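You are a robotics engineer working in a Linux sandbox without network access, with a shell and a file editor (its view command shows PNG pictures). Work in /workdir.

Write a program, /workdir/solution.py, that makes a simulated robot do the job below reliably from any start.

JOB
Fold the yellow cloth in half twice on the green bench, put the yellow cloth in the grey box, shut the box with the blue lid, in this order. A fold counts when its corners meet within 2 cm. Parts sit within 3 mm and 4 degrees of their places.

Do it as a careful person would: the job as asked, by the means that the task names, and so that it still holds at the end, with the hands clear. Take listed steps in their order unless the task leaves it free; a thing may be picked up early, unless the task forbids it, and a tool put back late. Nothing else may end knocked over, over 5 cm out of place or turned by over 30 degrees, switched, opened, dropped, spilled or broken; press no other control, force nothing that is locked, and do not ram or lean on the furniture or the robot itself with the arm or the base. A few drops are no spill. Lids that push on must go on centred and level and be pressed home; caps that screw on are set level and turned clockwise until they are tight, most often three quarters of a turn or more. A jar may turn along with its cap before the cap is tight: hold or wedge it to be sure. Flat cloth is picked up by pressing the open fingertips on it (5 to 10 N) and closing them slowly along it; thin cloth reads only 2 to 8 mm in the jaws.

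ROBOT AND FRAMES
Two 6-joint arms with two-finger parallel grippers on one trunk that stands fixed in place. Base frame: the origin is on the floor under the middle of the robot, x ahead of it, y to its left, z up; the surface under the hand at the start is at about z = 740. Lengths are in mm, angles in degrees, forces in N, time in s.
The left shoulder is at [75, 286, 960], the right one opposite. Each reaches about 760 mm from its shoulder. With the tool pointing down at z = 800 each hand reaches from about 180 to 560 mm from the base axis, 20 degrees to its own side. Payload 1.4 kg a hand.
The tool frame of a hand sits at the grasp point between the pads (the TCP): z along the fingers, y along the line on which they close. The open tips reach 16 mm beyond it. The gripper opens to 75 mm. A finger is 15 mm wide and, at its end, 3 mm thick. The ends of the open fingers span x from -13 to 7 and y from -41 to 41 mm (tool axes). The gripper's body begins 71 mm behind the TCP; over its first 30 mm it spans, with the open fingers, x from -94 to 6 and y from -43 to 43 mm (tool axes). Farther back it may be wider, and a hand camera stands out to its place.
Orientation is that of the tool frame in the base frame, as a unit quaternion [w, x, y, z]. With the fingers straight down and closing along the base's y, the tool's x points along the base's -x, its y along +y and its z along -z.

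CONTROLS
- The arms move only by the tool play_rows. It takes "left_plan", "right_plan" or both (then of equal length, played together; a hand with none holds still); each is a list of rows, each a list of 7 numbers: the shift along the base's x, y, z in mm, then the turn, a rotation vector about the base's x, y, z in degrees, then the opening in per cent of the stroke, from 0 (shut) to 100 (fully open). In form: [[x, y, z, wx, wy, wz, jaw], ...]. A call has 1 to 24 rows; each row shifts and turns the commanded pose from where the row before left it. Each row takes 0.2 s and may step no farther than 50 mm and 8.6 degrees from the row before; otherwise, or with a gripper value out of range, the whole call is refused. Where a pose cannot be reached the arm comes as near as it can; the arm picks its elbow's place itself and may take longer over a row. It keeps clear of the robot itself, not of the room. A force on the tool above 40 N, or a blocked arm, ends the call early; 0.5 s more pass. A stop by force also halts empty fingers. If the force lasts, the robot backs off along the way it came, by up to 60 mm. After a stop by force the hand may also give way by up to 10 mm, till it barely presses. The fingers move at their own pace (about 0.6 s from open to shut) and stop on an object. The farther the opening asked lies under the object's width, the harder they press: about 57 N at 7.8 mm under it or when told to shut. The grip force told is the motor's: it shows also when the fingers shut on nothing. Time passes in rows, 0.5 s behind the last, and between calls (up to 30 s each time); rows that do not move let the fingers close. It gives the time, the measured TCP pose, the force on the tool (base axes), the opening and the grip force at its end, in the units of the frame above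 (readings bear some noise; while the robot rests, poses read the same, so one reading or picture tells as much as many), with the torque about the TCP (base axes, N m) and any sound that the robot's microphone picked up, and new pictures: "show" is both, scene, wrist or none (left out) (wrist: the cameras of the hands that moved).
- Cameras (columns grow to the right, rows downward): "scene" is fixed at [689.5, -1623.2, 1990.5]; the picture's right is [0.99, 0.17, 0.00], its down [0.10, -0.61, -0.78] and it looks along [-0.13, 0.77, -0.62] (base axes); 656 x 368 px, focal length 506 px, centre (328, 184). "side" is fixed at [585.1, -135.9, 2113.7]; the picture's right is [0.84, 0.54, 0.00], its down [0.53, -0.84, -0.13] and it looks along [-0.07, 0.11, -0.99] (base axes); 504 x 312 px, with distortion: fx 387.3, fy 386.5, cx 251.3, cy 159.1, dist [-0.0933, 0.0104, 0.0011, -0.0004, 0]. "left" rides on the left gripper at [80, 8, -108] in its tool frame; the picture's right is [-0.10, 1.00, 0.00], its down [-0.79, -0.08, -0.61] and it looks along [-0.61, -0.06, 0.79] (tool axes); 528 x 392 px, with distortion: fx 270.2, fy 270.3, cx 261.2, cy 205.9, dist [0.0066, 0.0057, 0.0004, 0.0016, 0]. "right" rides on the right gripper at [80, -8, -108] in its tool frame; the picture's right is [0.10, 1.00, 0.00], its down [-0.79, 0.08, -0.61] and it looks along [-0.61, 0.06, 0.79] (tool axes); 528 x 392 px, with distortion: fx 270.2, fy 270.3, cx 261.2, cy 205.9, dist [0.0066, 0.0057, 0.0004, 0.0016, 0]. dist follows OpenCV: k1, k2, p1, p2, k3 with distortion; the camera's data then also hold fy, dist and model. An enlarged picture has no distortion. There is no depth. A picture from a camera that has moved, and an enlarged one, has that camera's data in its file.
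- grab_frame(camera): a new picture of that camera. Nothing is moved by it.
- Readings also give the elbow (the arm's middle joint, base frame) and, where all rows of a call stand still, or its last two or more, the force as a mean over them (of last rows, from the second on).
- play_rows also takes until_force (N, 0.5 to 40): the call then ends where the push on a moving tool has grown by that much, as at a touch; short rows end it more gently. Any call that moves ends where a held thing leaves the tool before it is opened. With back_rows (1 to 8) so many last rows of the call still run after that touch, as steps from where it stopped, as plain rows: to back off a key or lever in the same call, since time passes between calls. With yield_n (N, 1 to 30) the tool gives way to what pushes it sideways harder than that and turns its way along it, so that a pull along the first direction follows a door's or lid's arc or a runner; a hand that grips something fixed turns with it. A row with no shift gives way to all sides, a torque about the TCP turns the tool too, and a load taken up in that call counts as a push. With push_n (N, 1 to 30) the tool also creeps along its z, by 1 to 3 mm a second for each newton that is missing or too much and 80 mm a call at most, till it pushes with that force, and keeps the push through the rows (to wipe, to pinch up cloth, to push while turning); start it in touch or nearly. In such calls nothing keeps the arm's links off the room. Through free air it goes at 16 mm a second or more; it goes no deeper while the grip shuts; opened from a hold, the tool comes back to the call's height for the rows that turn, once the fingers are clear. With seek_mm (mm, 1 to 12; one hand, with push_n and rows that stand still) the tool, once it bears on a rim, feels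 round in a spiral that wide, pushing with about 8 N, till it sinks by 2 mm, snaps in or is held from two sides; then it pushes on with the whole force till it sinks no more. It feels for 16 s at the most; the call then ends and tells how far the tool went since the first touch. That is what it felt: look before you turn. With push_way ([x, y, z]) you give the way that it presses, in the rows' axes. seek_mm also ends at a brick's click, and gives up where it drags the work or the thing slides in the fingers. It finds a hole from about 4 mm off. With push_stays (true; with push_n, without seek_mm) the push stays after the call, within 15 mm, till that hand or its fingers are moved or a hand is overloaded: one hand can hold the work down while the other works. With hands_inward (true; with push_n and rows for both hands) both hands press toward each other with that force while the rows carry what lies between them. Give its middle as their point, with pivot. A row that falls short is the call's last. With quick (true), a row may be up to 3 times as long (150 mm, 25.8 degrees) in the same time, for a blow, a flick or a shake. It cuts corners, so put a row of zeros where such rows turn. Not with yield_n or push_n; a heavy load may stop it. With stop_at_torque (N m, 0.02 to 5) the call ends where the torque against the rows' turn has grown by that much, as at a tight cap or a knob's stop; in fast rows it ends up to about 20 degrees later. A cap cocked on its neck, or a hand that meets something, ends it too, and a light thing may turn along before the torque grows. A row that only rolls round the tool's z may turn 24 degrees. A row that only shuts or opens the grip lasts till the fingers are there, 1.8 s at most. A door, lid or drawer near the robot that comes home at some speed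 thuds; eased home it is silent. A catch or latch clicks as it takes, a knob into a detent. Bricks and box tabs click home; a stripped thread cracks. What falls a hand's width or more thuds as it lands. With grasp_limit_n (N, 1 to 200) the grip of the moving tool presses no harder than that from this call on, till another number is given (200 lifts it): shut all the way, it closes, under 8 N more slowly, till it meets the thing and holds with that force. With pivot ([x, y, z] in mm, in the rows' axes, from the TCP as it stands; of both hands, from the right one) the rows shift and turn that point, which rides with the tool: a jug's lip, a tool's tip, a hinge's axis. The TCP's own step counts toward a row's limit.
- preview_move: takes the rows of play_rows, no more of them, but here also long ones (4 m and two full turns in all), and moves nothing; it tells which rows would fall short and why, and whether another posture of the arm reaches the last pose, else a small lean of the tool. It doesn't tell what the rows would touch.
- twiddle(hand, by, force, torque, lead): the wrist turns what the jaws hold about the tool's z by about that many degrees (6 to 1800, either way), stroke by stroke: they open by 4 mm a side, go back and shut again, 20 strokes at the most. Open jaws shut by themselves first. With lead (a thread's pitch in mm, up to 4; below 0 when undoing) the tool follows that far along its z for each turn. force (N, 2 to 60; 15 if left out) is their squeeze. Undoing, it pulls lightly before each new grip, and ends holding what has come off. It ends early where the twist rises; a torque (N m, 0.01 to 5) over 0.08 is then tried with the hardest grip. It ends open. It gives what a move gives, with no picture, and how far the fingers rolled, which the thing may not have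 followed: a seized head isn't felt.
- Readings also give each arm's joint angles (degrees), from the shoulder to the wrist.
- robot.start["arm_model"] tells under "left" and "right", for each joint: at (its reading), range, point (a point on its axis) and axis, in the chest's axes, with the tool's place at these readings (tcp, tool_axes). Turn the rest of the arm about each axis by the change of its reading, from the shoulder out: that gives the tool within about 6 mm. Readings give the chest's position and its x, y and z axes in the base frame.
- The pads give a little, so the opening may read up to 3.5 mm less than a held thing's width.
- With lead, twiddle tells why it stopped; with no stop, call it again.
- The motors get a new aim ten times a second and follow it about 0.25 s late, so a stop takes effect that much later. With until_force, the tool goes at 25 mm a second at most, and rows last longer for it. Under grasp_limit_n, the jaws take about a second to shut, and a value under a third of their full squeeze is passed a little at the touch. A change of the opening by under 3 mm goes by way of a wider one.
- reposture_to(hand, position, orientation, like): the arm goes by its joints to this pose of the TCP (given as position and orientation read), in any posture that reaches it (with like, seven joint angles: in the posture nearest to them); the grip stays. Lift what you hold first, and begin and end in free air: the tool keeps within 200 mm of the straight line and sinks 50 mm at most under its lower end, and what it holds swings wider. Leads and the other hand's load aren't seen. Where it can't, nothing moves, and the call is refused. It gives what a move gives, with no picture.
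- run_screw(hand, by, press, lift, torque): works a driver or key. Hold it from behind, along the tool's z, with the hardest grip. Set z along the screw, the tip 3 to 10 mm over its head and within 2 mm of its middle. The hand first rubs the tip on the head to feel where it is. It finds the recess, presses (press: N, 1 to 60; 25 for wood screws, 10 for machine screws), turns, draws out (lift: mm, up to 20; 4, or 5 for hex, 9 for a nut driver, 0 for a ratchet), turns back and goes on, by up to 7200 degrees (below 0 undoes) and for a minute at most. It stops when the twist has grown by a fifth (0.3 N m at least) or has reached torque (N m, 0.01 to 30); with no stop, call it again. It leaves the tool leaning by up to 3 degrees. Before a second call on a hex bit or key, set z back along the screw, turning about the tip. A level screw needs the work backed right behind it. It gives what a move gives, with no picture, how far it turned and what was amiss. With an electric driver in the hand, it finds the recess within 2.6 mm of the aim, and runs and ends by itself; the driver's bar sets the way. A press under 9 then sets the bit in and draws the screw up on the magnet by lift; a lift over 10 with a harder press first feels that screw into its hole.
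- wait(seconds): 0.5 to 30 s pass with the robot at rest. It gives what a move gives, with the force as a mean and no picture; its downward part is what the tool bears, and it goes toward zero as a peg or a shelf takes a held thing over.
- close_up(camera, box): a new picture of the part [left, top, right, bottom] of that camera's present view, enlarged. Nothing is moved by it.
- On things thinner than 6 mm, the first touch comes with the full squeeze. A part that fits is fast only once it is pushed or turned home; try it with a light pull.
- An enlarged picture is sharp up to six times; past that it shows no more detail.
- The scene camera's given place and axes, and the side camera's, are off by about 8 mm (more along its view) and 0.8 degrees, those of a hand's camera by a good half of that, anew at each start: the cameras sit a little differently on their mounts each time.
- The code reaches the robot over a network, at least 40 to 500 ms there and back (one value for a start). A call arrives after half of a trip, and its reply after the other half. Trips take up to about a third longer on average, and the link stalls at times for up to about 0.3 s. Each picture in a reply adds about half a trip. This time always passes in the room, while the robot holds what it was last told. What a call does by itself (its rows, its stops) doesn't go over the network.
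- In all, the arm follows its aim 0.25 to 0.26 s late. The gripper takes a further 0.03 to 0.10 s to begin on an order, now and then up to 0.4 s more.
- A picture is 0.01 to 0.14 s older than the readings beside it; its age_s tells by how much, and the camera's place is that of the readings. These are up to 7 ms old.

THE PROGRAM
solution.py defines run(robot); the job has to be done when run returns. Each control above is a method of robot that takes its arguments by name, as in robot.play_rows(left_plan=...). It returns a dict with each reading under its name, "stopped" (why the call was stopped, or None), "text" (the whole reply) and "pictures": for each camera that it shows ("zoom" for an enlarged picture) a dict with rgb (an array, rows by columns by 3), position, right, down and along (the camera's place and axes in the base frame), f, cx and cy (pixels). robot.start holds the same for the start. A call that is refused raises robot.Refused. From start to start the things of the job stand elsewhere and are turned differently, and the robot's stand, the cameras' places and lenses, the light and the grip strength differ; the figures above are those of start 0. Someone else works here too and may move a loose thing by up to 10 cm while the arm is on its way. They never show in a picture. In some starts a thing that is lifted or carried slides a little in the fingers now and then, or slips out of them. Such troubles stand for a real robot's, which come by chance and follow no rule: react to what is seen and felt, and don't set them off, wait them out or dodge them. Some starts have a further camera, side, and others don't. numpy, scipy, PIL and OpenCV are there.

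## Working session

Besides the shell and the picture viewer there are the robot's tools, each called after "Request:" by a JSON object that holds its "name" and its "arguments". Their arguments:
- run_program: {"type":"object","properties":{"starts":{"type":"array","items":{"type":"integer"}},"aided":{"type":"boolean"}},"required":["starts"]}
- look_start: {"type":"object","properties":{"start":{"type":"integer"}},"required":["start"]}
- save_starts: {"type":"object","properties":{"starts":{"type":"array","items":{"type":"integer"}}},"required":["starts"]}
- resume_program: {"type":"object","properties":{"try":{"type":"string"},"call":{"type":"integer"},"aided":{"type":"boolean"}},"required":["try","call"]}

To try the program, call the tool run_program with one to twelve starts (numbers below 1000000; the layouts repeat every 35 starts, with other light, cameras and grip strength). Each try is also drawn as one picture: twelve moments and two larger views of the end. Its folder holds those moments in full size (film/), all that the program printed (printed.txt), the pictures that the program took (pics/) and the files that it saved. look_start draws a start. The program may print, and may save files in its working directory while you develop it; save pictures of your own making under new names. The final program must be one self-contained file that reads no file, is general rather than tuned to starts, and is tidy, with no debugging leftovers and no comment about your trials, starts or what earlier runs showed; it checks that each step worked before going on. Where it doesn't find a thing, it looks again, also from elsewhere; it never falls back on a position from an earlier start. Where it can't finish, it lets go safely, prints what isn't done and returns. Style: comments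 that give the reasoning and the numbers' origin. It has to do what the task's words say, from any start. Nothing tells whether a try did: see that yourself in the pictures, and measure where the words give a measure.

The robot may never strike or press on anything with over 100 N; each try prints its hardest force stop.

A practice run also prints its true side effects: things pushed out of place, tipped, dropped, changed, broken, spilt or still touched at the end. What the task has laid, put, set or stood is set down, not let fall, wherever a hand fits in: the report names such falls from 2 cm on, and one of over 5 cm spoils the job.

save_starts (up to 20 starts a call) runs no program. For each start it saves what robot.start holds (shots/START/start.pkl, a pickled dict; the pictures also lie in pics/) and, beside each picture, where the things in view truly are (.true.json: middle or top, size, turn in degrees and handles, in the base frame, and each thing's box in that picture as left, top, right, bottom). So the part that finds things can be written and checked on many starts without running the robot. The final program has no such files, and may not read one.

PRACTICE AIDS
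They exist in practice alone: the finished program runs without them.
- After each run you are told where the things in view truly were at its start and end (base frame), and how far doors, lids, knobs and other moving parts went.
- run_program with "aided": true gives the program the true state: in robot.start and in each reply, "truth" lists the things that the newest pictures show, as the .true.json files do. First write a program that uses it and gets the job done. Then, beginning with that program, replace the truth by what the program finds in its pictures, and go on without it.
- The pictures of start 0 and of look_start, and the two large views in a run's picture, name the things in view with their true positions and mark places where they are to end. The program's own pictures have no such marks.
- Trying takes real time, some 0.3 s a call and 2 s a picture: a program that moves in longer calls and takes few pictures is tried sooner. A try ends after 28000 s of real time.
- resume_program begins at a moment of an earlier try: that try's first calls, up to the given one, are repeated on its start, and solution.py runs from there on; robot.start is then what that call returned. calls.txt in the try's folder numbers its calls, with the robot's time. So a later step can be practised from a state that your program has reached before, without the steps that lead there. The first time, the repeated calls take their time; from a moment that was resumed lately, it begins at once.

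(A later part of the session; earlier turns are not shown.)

```bash
cd /workdir && cat src/c_cloth.py
```

```text
def pair(rig, middle, angle, span, tilts, lean=0.0):
    across = heading(angle + 90)
    return {arm: (middle + arm.side * span / 2 * across, turn(-lean * across) @ hand_axes(angle - 90 * arm.side, tilt))
            for arm, tilt in zip(rig.arms, tilts)}


def in_reach(poses, spare):
    return all(arm.reaches(tip + 8 * UP + spare * way, rot, 4.0)
               for arm, (tip, rot) in poses.items() for way in (unit((tip - arm.base) * [1, 1, 0]), -AHEAD))


def jaw_steps(opening):
    return list(np.linspace(opening, 0, 2 + int(opening / 6))[1:]) + [0, 0]


def part(rig, poses):
    """Takes the hands up and away from each other."""
    rig.move([raised({arm: (tip + 40 * rot[:, 0] * [1, 1, 0], rot) for arm, (tip, rot) in poses.items()}, 70)], 70)


def unpinch(rig, grips, opening, force):
    rig.press(grips, force)
    rig.hold(list(grips), list(np.linspace(0, opening + 8, 8)[1:]) + [opening + 8])
    rig.move([grips, raised(grips, 30)], 70)
    part(rig, shifted(grips, 30 * UP))


def carry(rig, stations, speed):
    rig.move([eased(poses) for poses in stations], speed)
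    show(rig, "carry", list(stations[0]), stations[-1])  #D
    if min(arm.width for arm in stations[0]) < EMPTY:
        raise Trouble("the cloth slipped out of the fingers")


def sheet_line(sheet):
    left = sheet.facing(heading(90))
    ends = [sheet.on_edge(k) - 12 * sheet.normals[k] for k in (left, (left + 2) % 4)]
    line = ends[0] - ends[1]
    return (ends[0] + ends[1]) / 2 + UP, bearing(line) - 90, np.linalg.norm(line)


def sheet_tilts(rig, middle, angle, span, spare):
    return next((np.array(tilts, float) for tilts in ((15, 15), (24, 15), (15, 24), (24, 24))
                 if in_reach(pair(rig, middle, angle, span, tilts), spare)), None)


def draw_near(rig, sheet):
    """Pulls the cloth by its near edge to where both hands reach the fold line."""
    room, (middle, angle, span) = rig.room(), sheet_line(sheet)
    rim = np.array([sheet.on_edge(k, share) for k in range(4) for share in np.linspace(0, 1, 7)])
    shifts = [np.array([x, y, 0.0]) for x in range(-250, 10, 10) for y in range(-150, 160, 10)]
    shifts.sort(key=lambda shift: math.hypot(shift[0], 2 * shift[1]) + 5 * max(0, 15 - room(rim + shift).min()))
    shift = next((shift for shift in shifts if sheet_tilts(rig, middle + shift, angle, span, 20) is not None), None)
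    if shift is None:
        raise Trouble("the cloth cannot be brought within reach")
    note("draw near", shift)  #D
    near = sheet.facing(-AHEAD)
    poses = {arm: (sheet.on_edge(near, 0.5 - 0.37 * arm.side) - 15 * sheet.normals[near] + UP, hand_axes(0, 25)) for arm in rig.arms}
    rig.travel(raised(poses, 80), 25)
    rig.move([raised(poses, 7)], 70)
    rig.press(poses, 5)
    rig.follow({arm: [arm.order(tip + t * shift, rot, -5 * UP) for t in np.linspace(0.2, 1, 5)] for arm, (tip, rot) in poses.items()}, 50)
    poses = shifted(poses, shift)
    rig.move([poses, raised(poses, 80)], 70)
    rig.places["cloth"] = sheet.middle + shift


def strip_laying(rig, site, angle, span):
    way, across, drop, drag = heading(angle), heading(angle + 90), (rig.size - 38) / 2, P["drag1"]
    end, path = site + way * (drop - rig.size / 4), []
    for back, high, aside, slope, lean in (
            (drop + drag + 10, drop + 15, P["sa"] + P["sb"], P["slope1"], 0), (drop + drag - 5, drop - 8, P["sb"], P["slope1"], 6),
            (drag + 20, 30, 0, 0, 10), (drag, 20, 0, 0, 10), (0, 16, 0, 0, 10)):
        poses = pair(rig, end - back * way + high * UP + aside * across, angle, span, (10, 10), -lean)
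        path.append({arm: (tip - UP * arm.side * slope / 2, turn(UP * toe) @ rot) for (arm, (tip, rot)), toe in zip(poses.items(), P["toes"])})
    return path


def strip_site(rig):
    room, size, sites = rig.room(), rig.size, []
    for angle in (-40, -45, -50):
        way, across = heading(angle), heading(angle + 90)
        rim = np.array([a * way + b * across for a in (-size / 4 - P["drag1"], -size / 4, 0, size / 4)
                        for b in np.linspace(-size / 2, size / 2, 9)])
        for x in range(380, 510, 10):
            for y in range(-100, 60, 10):
                site = np.array([x, y, rig.bench])
                grips = pair(rig, site + UP, angle + 90, size / 2 - 15, (P["near"], P["far"]))
                if rig.gap(hull([grips], STROKE)) > 15 and in_reach(grips, 12):
                    cost = (1.5 * max(0, 12 - room(site + rim[9:]).min()) + 2 * max(0, 12 - rig.gap(site + rim))
                            + 0.5 * abs(angle + 45) + 0.1 * math.hypot(x - 410, y - 10))
                    sites.append((cost, site, angle))
    plans = []
    for cost, site, angle in sorted(sites, key=lambda choice: choice[0])[:60]:
        path = strip_laying(rig, site, angle, size - 16)
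        cost += 0.5 * max(arm.ease(*pose)[1] for poses in path[::4] for arm, pose in poses.items())
        plans.append((cost, site, angle, path))
    for cost, site, angle, path in sorted(plans, key=lambda plan: plan[0])[:30]:
        path = [eased(poses) for poses in path + [shifted(path[-1], 30 * heading(angle) - 10 * UP)]]
        if cost < np.inf and rig.gap(hull(path, 30)) > 12 and rig.allows(path):
            note("strip site", cost, site, angle)  #D
            return site, angle
    raise Trouble("there is no room to lay the cloth")


def reaches_from(rig, arm, inward, way):
    start = arm.tip() * [1, 1, 0] + UP * (rig.bench + 2) + inward
    view = rig.look(arm)
    return [extent(view, start, sign * way) for sign in (-1, 1)]


def fold_sheet(rig, sheet):
    middle, angle, span = sheet_line(sheet)
    tilts, opening = sheet_tilts(rig, middle, angle, span, 4), P["open1"]
    if tilts is None:
        draw_near(rig, sheet)
        return
    rig.travel(raised(pair(rig, middle, angle, span + 40, tilts), 100), opening)
    site, final = strip_site(rig)
    views = [rig.look(arm) for arm in rig.arms]
    if not lies_still(views, sheet):
        raise Trouble("the cloth has been moved")
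    sheet = trace_sheet(views, rig.bench, 1.5, sheet.corners)
    middle, angle, span = sheet_line(sheet)
    grips = pair(rig, middle, angle, span, tilts)
    grips = {arm: (tip + off * heading(angle), rot) for (arm, (tip, rot)), off in zip(grips.items(), P["offs"])}
    rig.move([raised(grips, 60), shifted(grips, 7 * UP)], 80)
    rig.settle(shifted(grips, 7 * UP))
    if not lies_still([rig.look(arm) for arm in rig.arms], sheet):
        raise Trouble("the cloth has been moved")
    rig.press(grips, 7)
    rig.hold(rig.arms, jaw_steps(opening))
    flaps = [length for arm in rig.arms for length in reaches_from(rig, arm, -14 * arm.side * heading(angle + 90), heading(angle))]
    note("extent", flaps, [arm.width for arm in rig.arms])  #D
    if not all(EMPTY < arm.width < 10 for arm in rig.arms):
        unpinch(rig, grips, opening, 7)
        raise Trouble("the fingers did not get the cloth")
    for arm in rig.arms:
        arm.trim = np.zeros(6)
    rig.move([grips], 80)
    span += 8
    path = strip_laying(rig, site, final, span)
    over = np.mean([tip for tip, _ in path[0].values()], axis=0)
    top = over[2] - middle[2]
    carry(rig, [pair(rig, middle + high * UP, angle, span, tilts) for high in (15, 60, 100, top)], 70)
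    start = middle + top * UP
    carry(rig, [pair(rig, start + t * (over - start) + 35 * math.sin(math.pi * t) ** 0.5 * UP, angle + t * (final - angle),
                     span, tilts + t * (10 - tilts)) for t in (0.15, 0.5, 0.85)] + [path[0]], 90)
    rig.places["cloth"] = site
    carry(rig, path[1:], 50)
    way, jaws = heading(final), [5, 10, 16, 24, 30]
    track = [eased(shifted(path[-1], way * jaw / 2)) for jaw in jaws]
    rig.play({arm: [arm.order(*poses[arm]) for poses in track] for arm in rig.arms}, jaws)
    end = shifted(path[-1], way * (15 + P["push"]) - P["down"] * UP)
    rig.move([eased(end), raised(end, 22), raised(end, 70)], 60)


def packet_laying(rig, site, span):
    drop, drag = (rig.size - STROKE) / 2, P["drag"]
    end, path = site - AHEAD * (drop - rig.size / 4), []
    for back, high, aside, lean, slope in (
            (drop + drag + 10, drop + 12, P["diag"], 22, 0), (drop + drag - 30, drop - 14, P["diag"], 26, P["slope"]),
            (drag - 5, 34, 0, 45, P["slope"]), (drag - 30, 22, 0, 45, 0), (0, 16, 0, 45, 0)):
        poses = pair(rig, end + [back, aside, high], P["twist"] * (high > 50), span - P["slack"], (24, 24), lean)
        path.append({arm: (tip - UP * arm.side * slope / 2, turn(UP * toe) @ rot) for (arm, (tip, rot)), toe in zip(poses.items(), P["toes2"])})
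    return path


def packet_site(rig):
    room, box, quarter = rig.room(), rig.places["box"], rig.size / 4
    rim = np.array([[a, b, 0] for a in (-quarter, 0, quarter, quarter + P["drag"]) for b in (-quarter, 0, quarter + 10)])
    wanted = np.array([np.clip(box[0][0], 440, 460), max(-30, box[0][1] + BOX.half + quarter + 150), rig.bench])
    sites = [wanted + [x, y, 0] for x in range(-30, 40, 10) for y in range(-40, 70, 10)]
    sites.sort(key=lambda site: 3 * max(0, 20 - room(site + rim).min()) + np.linalg.norm(site - wanted))
    for site in sites[:30]:
        path = [eased(poses) for poses in packet_laying(rig, site, 2 * quarter - 30)]
        if rig.gap(hull(path, 30)) > 10 and rig.allows(path):
            note("packet site", site, site - wanted)  #D
            return site
    raise Trouble("there is no room to lay the cloth")


def strip_ends(rig, strip):
    """The middles of the strip's open edge (left hand) and of its spine (right hand), and the way between them."""
    near = strip.facing(heading(135))
    out = unit(strip.normals[near] - strip.normals[near - 2])
    centre = (strip.on_edge((near + 1) % 4) + strip.on_edge((near + 3) % 4)) / 2
    return {arm: centre + out * ((strip.on_edge(k % 4) - centre) @ out) for arm, k in zip(rig.arms, (near, near + 2))}, out


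def strip_grips(rig, ends, insets, high, tilts=(30, 12)):
    out = unit(ends[rig.left] - ends[rig.right])
    a, b = ends[rig.left] - insets[0] * out, ends[rig.right] + insets[1] * out
    poses = pair(rig, (a + b) / 2 + high * UP + P["along"] * np.cross(out, UP), bearing(out) - 90 + P["skew"], (a - b) @ out, tilts)
    return eased({arm: (tip, turn(UP * toe) @ rot) for (arm, (tip, rot)), toe in zip(poses.items(), P["ptoes"])})


def pinch_strip(rig, ends, out):
    left, right = rig.arms
    near = strip_grips(rig, ends, (-6, -4), 26)
    rig.move([near], 80)
    rig.settle(near, 2)
    for arm in rig.arms:
        shift = edge_shift(rig.look(arm), ends[arm], -arm.side * out, 40, 1)
        note("edge again", arm.name, shift)  #D
        if shift is None:
            raise Trouble("the cloth has been moved")
        ends[arm] = ends[arm] - arm.side * shift * out
    insets = P["i"], P["si"]
    grips = strip_grips(rig, ends, insets, 1)
    rig.move([shifted(grips, 9 * UP)], 60)
    rig.settle(shifted(grips, 9 * UP))
    rig.press({left: grips[left]}, P["f"])
    rig.press({right: grips[right]}, P["force"])
    rig.hold([right], jaw_steps(STROKE))
    right.trim = np.zeros(6)
    span = np.linalg.norm(grips[left][0] - grips[right][0])
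    slack = span - math.sqrt(span ** 2 - (STROKE / 2) ** 2 - P["h"] ** 2)
    rig.move([{right: strip_grips(rig, ends, (0, P["si"] + inward), high, (30, tilt))[right]}
              for inward, high, tilt in ((3, 1, 14), (slack, P["h"], 24))], 40)
    tz(rig, left, ends[left] + 8 * UP, 50)  #D
    rig.hold([left], jaw_steps(STROKE))
    tz(rig, left, left.tip() + 15 * out, 50); note("yaws", [round(wrap(bearing(grips[a][1][:, 1]) - bearing(out) - 90, 180), 1) for a in rig.arms], round(bearing(out)))  #D
    left.trim = np.zeros(6)
    flaps = [length for length in reaches_from(rig, left, -30 * out, np.cross(out, UP)) if length is not None]
    note("extents", flaps, left.width, right.width)  #D
    if not (2.6 < left.width < 14 and 2.1 < right.width < 14 and max(flaps, default=0) < rig.size / 2 - 21):
        unpinch(rig, grips, STROKE, P["force"])
        raise Trouble("the fingers did not get both layers")
    rig.move([{left: grips[left]}], 40)
    return grips


def fold_strip(rig, strip):
    if rig.places["box"] is None:
        locate(rig, BOX, rig.right)
    ends, out = strip_ends(rig, strip)
    rig.travel(strip_grips(rig, ends, (-10, -10), 70), STROKE)
    site = packet_site(rig)
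    a, b = (tip for tip, _ in pinch_strip(rig, ends, out).values())
    middle, angle, span = (a + b) / 2, bearing(out) - 90, np.linalg.norm(a - b)
    path = packet_laying(rig, site, span)
    over = np.mean([tip for tip, _ in path[0].values()], axis=0)
    top = over[2] - middle[2]
    carry(rig, [pair(rig, middle + high * UP, angle, span, tilts) for high, tilts in ((30, (30, 22)), (60, (24, 24)), (100, (24, 24)), (top, (24, 24)))], 70)
    start = middle + top * UP
    carry(rig, [pair(rig, start + t * (over - start) + 25 * math.sin(math.pi * t) ** 0.5 * UP, (1 - t) * angle, span, (24, 24), t * 22)
                for t in (0.15, 0.5, 0.85)] + [path[0]], 90)
    rig.places["cloth"] = site
    carry(rig, path[1:], 50)
    path = relays(rig, site, span, path)  #D
    rig.hold(rig.arms, [5, 10, 16, 16])
    backs, jaws = (5, 12, 20, 28, 36, 44, 50, 50), (18, 22, 28, 36, 44, 52, 56, 56)
    track = [eased({arm: (tip - back * rot[:, 2], rot) for arm, (tip, rot) in eased(path[-1]).items()}) for back in backs]
    rig.play({arm: [arm.order(*poses[arm]) for poses in track] for arm in rig.arms}, jaws)
    part(rig, track[-1])


def folds(rig, sheet):
    """How often the cloth is halved, by the lengths of its outline."""
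    sides = sorted((sheet.lengths[:2] + sheet.lengths[2:]) / 2 / rig.size)
    if not all(0.4 < side < 0.6 or side > 0.85 for side in sides):
        raise Trouble("the cloth lies crumpled")
    return sum(side < 0.6 for side in sides)


def fold(rig):
    sheet = survey(rig) if rig.size is None else inspect(rig)
    count = folds(rig, sheet)
    stage(rig, count, sheet)  #D
    if count < 2:
        (fold_sheet, fold_strip)[count](rig, sheet)
    return count == 2


def loose_corner(view, corner, way):
    """Where the outermost of the two loose edges meet."""
    seen = view.on_level(view.cloth_border(1), corner[2] + 2) - corner
    seen = seen[np.linalg.norm(seen, axis=1) < 50]
    if len(seen) < 40:
        raise Trouble("the cloth has been moved")
    return corner + sum(np.percentile(seen @ side, 97) * side for side in (heading(way - 45), heading(way + 45)))


def find_grip(rig, packet):
    arm = rig.right
    k = int(np.argmax((packet.corners - packet.middle) @ heading(45)))
    way = bearing(packet.normals[k] + packet.normals[k - 1])
    above = {arm: (packet.corners[k] - P["depth"] * heading(way) + 35 * UP, hand_axes(way, 8))}
    rig.travel({**raised(above, 35), rig.left: rig.home(rig.left)}, STROKE)
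    rig.move([eased(above)], 70)
    rig.settle(eased(above), 2)
    corner = loose_corner(rig.look(arm), packet.corners[k], way)
    note("corner", way, corner - packet.corners[k], arm.ease(above[arm][0] - 35 * UP, above[arm][1])[1])  #D
    return corner - P["depth"] * heading(way), way


def gather(rig, grip, way):
    """Sweeps the corner's layers together from both sides, farther in each time till all four are held."""
    arm = rig.right
    grips = eased({arm: (grip, hand_axes(way, 8))})
    rig.move([shifted(grips, 35 * UP), shifted(grips, 9 * UP)], 60, STROKE)
    rig.settle(shifted(grips, 9 * UP))
    for step in P["steps"]:
        if step:
            rig.hold([arm], [15, 30, 45, 60, STROKE, STROKE])
            grips = shifted(grips, -step * heading(way))
            rig.move([shifted(grips, 2 * UP)], 30)
            rig.settle(shifted(grips, 2 * UP))
        rig.press(grips, 6)
        ez(rig, arm)  #D
        rig.hold([arm], list(np.linspace(STROKE, 0, 20)[1:]) + [0, 0])
        arm.trim = np.zeros(6)
        rig.move([grips], 60)
        note("gather", arm.width)  #D
        if arm.width > P["all4"]:
            break
    return grips


def square_up(rig, packet):
    arm = rig.right
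    grip, way = find_grip(rig, packet)
    grips = gather(rig, grip, way)
    rig.hold([arm], [8, 16, 24, 32, 40, 40])
    rig.move([raised(grips, 40), raised(grips, 80)], 60)
    return grips[arm][0], way


def pack(rig, grip, way):
    arm, box = rig.right, rig.places["box"]
    grip = gather(rig, grip, way)[arm][0]
    final = -45 + wrap(bearing(box[1][:, 0]), 90)
    middle = box[0] * [1, 1, 0] + rig.bench * UP
    path = [{arm: (middle + along * heading(final) + high * UP, hand_axes(final, 18 if high > 100 else 22))} for along, high in (
        (-200, 170), (-172, 110), (-135, 72), (-60, P["cross"]), (20, P["cross"] - 10), (P["end"] - 27, 25), (P["end"], 12))]
    rise = [grip + up * UP - 0.3 * min(up, 160) * heading(way) for up in (15, 110, 170)]
    over = path[0][arm][0]
    carry(rig, [{arm: (place, hand_axes(way, tilt))} for place, tilt in zip(rise, (8, 18, 18))], 70)
    carry(rig, [{arm: (rise[-1] + t * (over - rise[-1]), hand_axes(way + t * (final - way), 18))} for t in (0.25, 0.5, 0.75, 1)], 90)
    carry(rig, path[1:4], 50)
    carry(rig, path[4:], 50)
    rig.hold([arm], [8, 14, 20, 26, 32, 32])
    rig.move([raised(path[-1], 40), raised(path[-1], 80)], 60)


def tuck(rig, box, over):
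    """Draws cloth that lies over the rim in, with a fingertip on the cloth inside."""
    arm = rig.right
    side = box[1] @ np.r_[np.clip(over[:2], -52, 52), 0]
    start = {arm: ((box[0] + side) * [1, 1, 0] + UP * (rig.bench + 10), hand_axes(0, 15))}
    end = shifted(start, -30 * unit(side))
    rig.travel(raised(start, 90), 0)
    rig.move([eased(start)], 50)
    rig.follow({arm: [arm.order(*eased(poses)[arm], -4 * UP) for poses in (start, end)]}, 30)
    rig.move([raised(end, 10), raised(end, 90)], 60)


def stow(rig):
    box, view = locate(rig, BOX, rig.right)
    rows, columns = np.nonzero(ndimage.binary_opening(view.yellow, iterations=2))
    seen = (view.on_level(np.c_[columns, rows], box[0][2]) - box[0]) @ box[1]
    out = np.abs(seen[:, :2]).max(axis=1) - BOX.half
    note("in box", (out < -3).sum(), ((out > -3) & (out < 40)).sum(), out[out < 40].max() if (out < 40).any() else None)  #D
    if (out < -3).sum() < 2000:
        packet = inspect(rig)
        grip, way = square_up(rig, packet)
        stage(rig, 3, (grip, way))  #D
        pack(rig, grip, way)
        stage(rig, 4, None)  #D
        return False
    over = seen[(out > -3) & (out < 40)]
    if len(over) > 15:
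        tuck(rig, box, over.mean(axis=0))
    return len(over) <= 15
```

```bash
cd /workdir && sed -n 335,436p src/a_base.py; cat src/d_lid.py
```

```text
    if count == 0:
        return None
    cells = GRID[labels == 1 + np.bincount(labels.ravel())[1:].argmax()][:, :2]
    corners = cv2.boxPoints(cv2.minAreaRect(cells.astype(np.float32))).astype(float)
    corners = corners[np.argsort([bearing(c) for c in corners - corners.mean(axis=0)])]
    return np.c_[corners, np.full(4, bench)]


class Sheet:
    """The outline of the cloth as it lies: four corners, anticlockwise, and four wavy edges."""

    def __init__(self, corners, bows):
        self.corners, self.bows = corners, bows
        self.middle = corners.mean(axis=0)
        self.edges = np.roll(corners, -1, axis=0) - corners
        self.lengths = np.linalg.norm(self.edges, axis=1)
        self.normals = np.cross(self.edges, UP) / self.lengths[:, None]

    def facing(self, way):
        return int(np.argmax(self.normals @ way))

    def on_edge(self, k, share=0.5):
        bow = self.bows[k] @ np.sin(np.pi * share * (1 + np.arange(EDGE_TERMS)))
        return self.corners[k] + share * self.edges[k] + bow * self.normals[k]


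def trace_sheet(views, bench, thickness, guess=None):
    corners = find_cloth(views, bench) if guess is None else guess
    if corners is None:
        return None
    points, weights = [], []
    for view in views:
        seen = view.on_level(view.cloth_border(4), bench + 2)
        sight = seen - view.place
        normals = outline_miss(seen[:, :2], corners[:, :2], np.zeros((4, EDGE_TERMS)))[1]
        slope = (sight[:, :2] * normals).sum(axis=1) / -sight[:, 2]
        hidden = thickness * np.maximum(slope, 0)
        points.append(seen[:, :2] - normals * hidden[:, None] / 2)
        weights.append(1 / np.hypot(np.linalg.norm(sight, axis=1) / 250 * np.hypot(1, slope), hidden / 2))
    points, weights = np.vstack(points), np.concatenate(weights)
    near = np.abs(outline_miss(points, corners[:, :2], np.zeros((4, EDGE_TERMS)))[0]) < 45
    points, weights = points[near], weights[near]

    def miss(x):
        return outline_miss(points, x[:8].reshape(4, 2), x[8:].reshape(4, -1))[0] * weights

    x = fit([(miss, np.arange(8 + 4 * EDGE_TERMS))], np.r_[corners[:, :2].ravel(), np.zeros(4 * EDGE_TERMS)],
            np.r_[np.full(8, 10.0), np.tile(4.0 / (1 + np.arange(EDGE_TERMS)), 4)], [20, 10, 6, 4, 3, 3])
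    sheet = Sheet(np.c_[x[:8].reshape(4, 2), np.full(4, bench)], x[8:].reshape(4, -1))
    sheet.points = points
    return sheet


def calibrate(arms, views, corners, bench, bench_sigma=3.0):
    shape = 9 + 4 * EDGE_TERMS
    mean = [np.r_[corners[:, :2].ravel(), bench, np.zeros(4 * EDGE_TERMS)]]
    sigma = [np.r_[np.full(8, 50.0), bench_sigma, np.tile(10.0 / (1 + np.arange(EDGE_TERMS)), 4)]]
    own, blocks, edges = {}, [], []
    for arm in arms:
        own[arm] = sum(map(len, mean)) + np.arange(len(ERROR_MEAN))
        mean.append(ERROR_MEAN)
        sigma.append(ERROR_SIGMA)

    def edge_block(view, rays, moments):
        cameras = {}

        def miss(x):
            key = x[shape:].tobytes()
            if key not in cameras:
                cameras[key] = view.arm.camera(view.angles, x[shape:-6], moments, x[-6:])
            place, axes = cameras[key]
            ways = rays @ axes.T
            depth = (x[8] + 1.5 - place[2]) / np.minimum(ways[:, 2], -0.05)
            off, normals = outline_miss(place[:2] + ways[:, :2] * depth[:, None],
                                        x[:8].reshape(4, 2), x[9:shape].reshape(4, -1))
            slant = np.abs(ways[:, 2]) / np.hypot(ways[:, 2], (ways[:, :2] * normals).sum(axis=1))
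            return off * slant * view.focal / depth / 0.7
        return miss

    def apex_block(view, sign, ray):
        def miss(x):
            offset, axes = view.arm.lens(x)
            local = (APEX * [1, sign, 1] - offset) @ axes
            return (local[:2] / local[2] - ray[:2]) * view.focal / 0.7
        return miss

    def square(x):
        sides = np.linalg.norm(x.reshape(4, 2) - np.roll(x.reshape(4, 2), 1, axis=0), axis=1)
        return np.r_[(sides - sides.mean()) / 4, (np.linalg.norm(x[:2] - x[4:6]) - np.linalg.norm(x[2:4] - x[6:])) / 10]

    def anchor_block(arm):
        angles = np.mean([view.angles for view in views if view.arm is arm], axis=0)
        read, moments = arm.chain(angles)[0], arm.moments(angles)
        return lambda x: (arm.chain(angles + arm.slack(angles, x, moments))[0] + x[15:] - read) / 4

    blocks += [(square, np.arange(8))] + [(anchor_block(arm), own[arm]) for arm in arms]
    for view in views:
        play = sum(map(len, mean)) + np.arange(6)
        mean.append(np.zeros(6))
        sigma.append(PLAY)
        pixels = view.cloth_border()
        near = np.linalg.norm(view.on_level(pixels, bench) - corners.mean(axis=0), axis=1) < 300
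def knob_grip(lid, yaw, tilt):
    rot = turn(np.degrees(np.cross(UP, lid[1][:, 2]))) @ hand_axes(yaw, tilt)
    return lid[0] + 14.5 * lid[1][:, 2] + rot @ (TIP - [-1, 0, 7]), rot


def carried(grip, lid, goal):
    """The hand pose that brings the lid, held with this grip, to the goal."""
    change = goal[1] @ lid[1].T
    return goal[0] + change @ (grip[0] - lid[0]), change @ grip[1]


def plan_lid(arm, lid, goal, aligned):
    best = np.inf, None, None
    own = wrap(bearing(lid[1][:, 0]), 90)
    for yaw in (own + np.arange(-90, 91, 90) if aligned else np.arange(-90, 91, 15)):
        for tilt in range(5, 30 if aligned else 55, 5):
            grip = knob_grip(lid, yaw, tilt)
            for quarter in range(4):
                end = goal[0], turn(UP * 90 * quarter) @ goal[1]
                twist = abs(wrap(bearing(end[1][:, 0]) - bearing(lid[1][:, 0])))
                cost = tilt + 0.1 * twist + 0.1 * abs(yaw)
                poses = grip, carried(grip, lid, end)
                if cost < best[0] and all(arm.reaches(tip + UP * high, rot, 8.0 if tilt < 35 else 4.0)
                                          for tip, rot in poses for high in (0, 65 if aligned else 35)):
                    best = cost, (yaw, tilt), end
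    return best[1:]


def take_lid(rig, arm, lid, yaw, tilt):
    grip = {arm: knob_grip(lid, yaw, tilt)}
    rig.travel(raised(grip, 90), 55)
    rig.move([shifted(grip, 35 * UP)], 70)
    lid, sides = trace_slab([rig.look(arm)], LID, lid, [5, 5, 1, 0.3, 0.3, 3])
    if sides < 2:
        raise Trouble("the lid has been moved")
    grip = {arm: knob_grip(lid, yaw, tilt)}
    rig.move([shifted(grip, 3 * UP)], 50)
    rig.settle(grip, 1.5)
    rig.hold([arm], [40, 30, 20, 10, 10])
    show(rig, "knob", [arm], grip)  #D
    if not 15 < arm.width < 35:
        raise Trouble("the fingers missed the knob")
    in_hand = (arm.tip(), arm.pose()[1]), lid
    arm.trim = np.zeros(6)
    rig.move([shifted(grip, 20 * UP)], 40)
    return lid_in_hand(rig, arm, in_hand)


def lid_in_hand(rig, arm, in_hand):
    """Where the held lid is now; gives the hand's pose and the lid's."""
    if not 15 < arm.width < 35:
        raise Trouble("the lid slipped out of the fingers")
    hand = arm.tip(), arm.pose()[1]
    view = rig.look(arm)
    keep(view.rgb, "held"); note("expect", carried(in_hand[1], in_hand[0], hand)[0], arm.width)  #D
    lid, sides = trace_slab([view], LID, carried(in_hand[1], in_hand[0], hand), [3, 3, 1.5, 1, 1, 3])
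    return hand, lid


def release_lid(rig, arm):
    rig.hold([arm], [28, 34, 42, 50, 50])
    arm.trim = np.zeros(6)
    hand = {arm: (arm.tip(), arm.pose()[1])}
    rig.move([raised(hand, 40), raised(hand, 90)], 70)


def relay(rig, arm, lid):
    room = rig.room()
    rim = np.array([[a, b, 0] for a in (-1, 0, 1) for b in (-1, 0, 1)]) * LID.half
    sites = [np.array([x, y, rig.bench + LID.top]) for x in range(340, 500, 10) for y in range(-80, 90, 10)]
    site = min(sites, key=lambda site: 3 * max(0, 25 - room(site + rim).min()) + math.hypot(site[0] - 400, site[1]))
    grip, goal = plan_lid(arm, lid, (site, np.eye(3)), False)
    note("relay", site, grip)  #D
    if grip is None:
        raise Trouble("the lid is out of reach")
    hand, lid = take_lid(rig, arm, lid, *grip)
    over = np.r_[goal[0][:2], max(lid[0][2], goal[0][2] + 14)], goal[1]
    rig.places["lid"] = goal
    rig.move([{arm: carried(hand, lid, between(lid, over, t))} for t in (0.25, 0.5, 0.75, 1)], 100)
    hand, lid = lid_in_hand(rig, arm, (hand, lid))
    poses = {arm: carried(hand, lid, goal)}
    rig.move([shifted(poses, 3 * UP)], 40)
    rig.press(poses, 3)
    show(rig, "set", [arm], poses)  #D
    rig.move([poses], 40)
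    release_lid(rig, arm)


def put_on(rig, lid, grip, goal):
    arm = rig.right
    hand, lid = take_lid(rig, arm, lid, *grip)
    over = goal[0] + 16 * UP, goal[1]
    high = np.r_[lid[0][:2], max(lid[0][2], over[0][2])], lid[1]
    rig.move([{arm: carried(hand, lid, high)}], 60)
    rig.places["lid"] = goal
    rig.move([{arm: carried(hand, lid, between(high, over, t))} for t in (0.25, 0.5, 0.75, 1)], 100)
    hand, lid = lid_in_hand(rig, arm, (hand, lid))
    poses = {arm: carried(hand, lid, goal)}
    rig.move([shifted(poses, 10 * UP)], 30)
    rig.settle(shifted(poses, 10 * UP), 0.7)
    truth(rig, "above")  #D
    rig.press(poses, 5)
    show(rig, "seat", [arm], poses); truth(rig, "seat")  #D
    rig.press(poses, 12)
    show(rig, "home", [arm], poses); truth(rig, "home")  #D
    rig.move([poses], 40)
    release_lid(rig, arm)


def seat_miss(lid, box):
    """How far the lid is from its seat: sideways and in height (mm), turned and tipped (degrees)."""
    miss = lid[0] - box[0] - UP * LID.depth
    return (math.hypot(*miss[:2]), abs(miss[2]), abs(wrap(bearing(lid[1][:, 0]) - bearing(box[1][:, 0]), 90)),
            math.degrees(math.acos(min(1.0, lid[1][2, 2]))))


def shut(rig):
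    guess, box = rig.places["lid"], rig.places["box"]
    arm = rig.left if guess is None or guess[0][1] > 110 else rig.right
    rig.travel({other: rig.home(other) for other in rig.arms if other is not arm})
    lid = locate(rig, LID, arm, None if guess is None else guess[0][2])[0]
    note("seat miss", np.round(seat_miss(lid, box), 1))  #D
    if np.all(np.array(seat_miss(lid, box)) < [3, 3, 2, 1.5]):
        return True
    grip = None
    if arm is rig.right and lid[0][2] < rig.bench + LID.top + 5:
        box = locate(rig, BOX, arm)[0]
        grip, goal = plan_lid(arm, lid, (box[0] + UP * LID.depth, box[1]), True)
        note("put on", grip)  #D
    if grip is None:
        relay(rig, arm, lid)
    else:
        put_on(rig, lid, grip, goal)
    return False


def let_go(rig):
    """Sets down whatever the hands hold, opens them and takes them clear."""
    holding = [arm for arm in rig.arms if arm.width > max(EMPTY, arm.jaw + 1)]
    for arm in rig.arms:
        arm.trim = np.zeros(6)
    if holding:
        drop = max(0.0, min(arm.tip()[2] for arm in holding) - rig.bench - 12)
        rig.follow({arm: [(arm.command[0] - drop * UP, arm.command[1])] for arm in holding}, 40, until_force=15)
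    for arm in rig.arms:
        rig.hold([arm], [max(arm.width, jaw) for jaw in (10, 20, 30, 40, 45, 45)])
    lift = {arm: max(0.0, rig.bench + 110 - arm.tip()[2]) * UP for arm in rig.arms}
    rig.follow({arm: [(arm.command[0] + lift[arm] + [0, aside * arm.side, 0], arm.command[1]) for aside in (0, 50)] for arm in rig.arms}, 70)


def persist(rig, step, rounds):
    """Each round of a step looks first, and says so if it finds its work done; else it acts."""
    for _ in range(rounds):
        try:
            if step(rig):
                return True
        except (Trouble, rig.robot.Refused) as trouble:
            print(f"{step.__name__}: {trouble}")
            note("TROUBLE", step.__name__, trouble)  #D
            let_go(rig)
    return False


def run(robot):
    rig = Rig(robot)
    setup(rig)  #D
    steps = [(fold, 8, "fold the cloth in half twice"), (stow, 6, "put the cloth in the box"), (shut, 10, "shut the box")]
    while steps and persist(rig, *steps[0][:2]):
        steps.pop(0)
    rig.travel({arm: rig.home(arm) for arm in rig.arms})
    print("Not done: " + "; ".join(step[2] for step in steps) if steps else "Done.")
    note("END", len(steps))  #D
```

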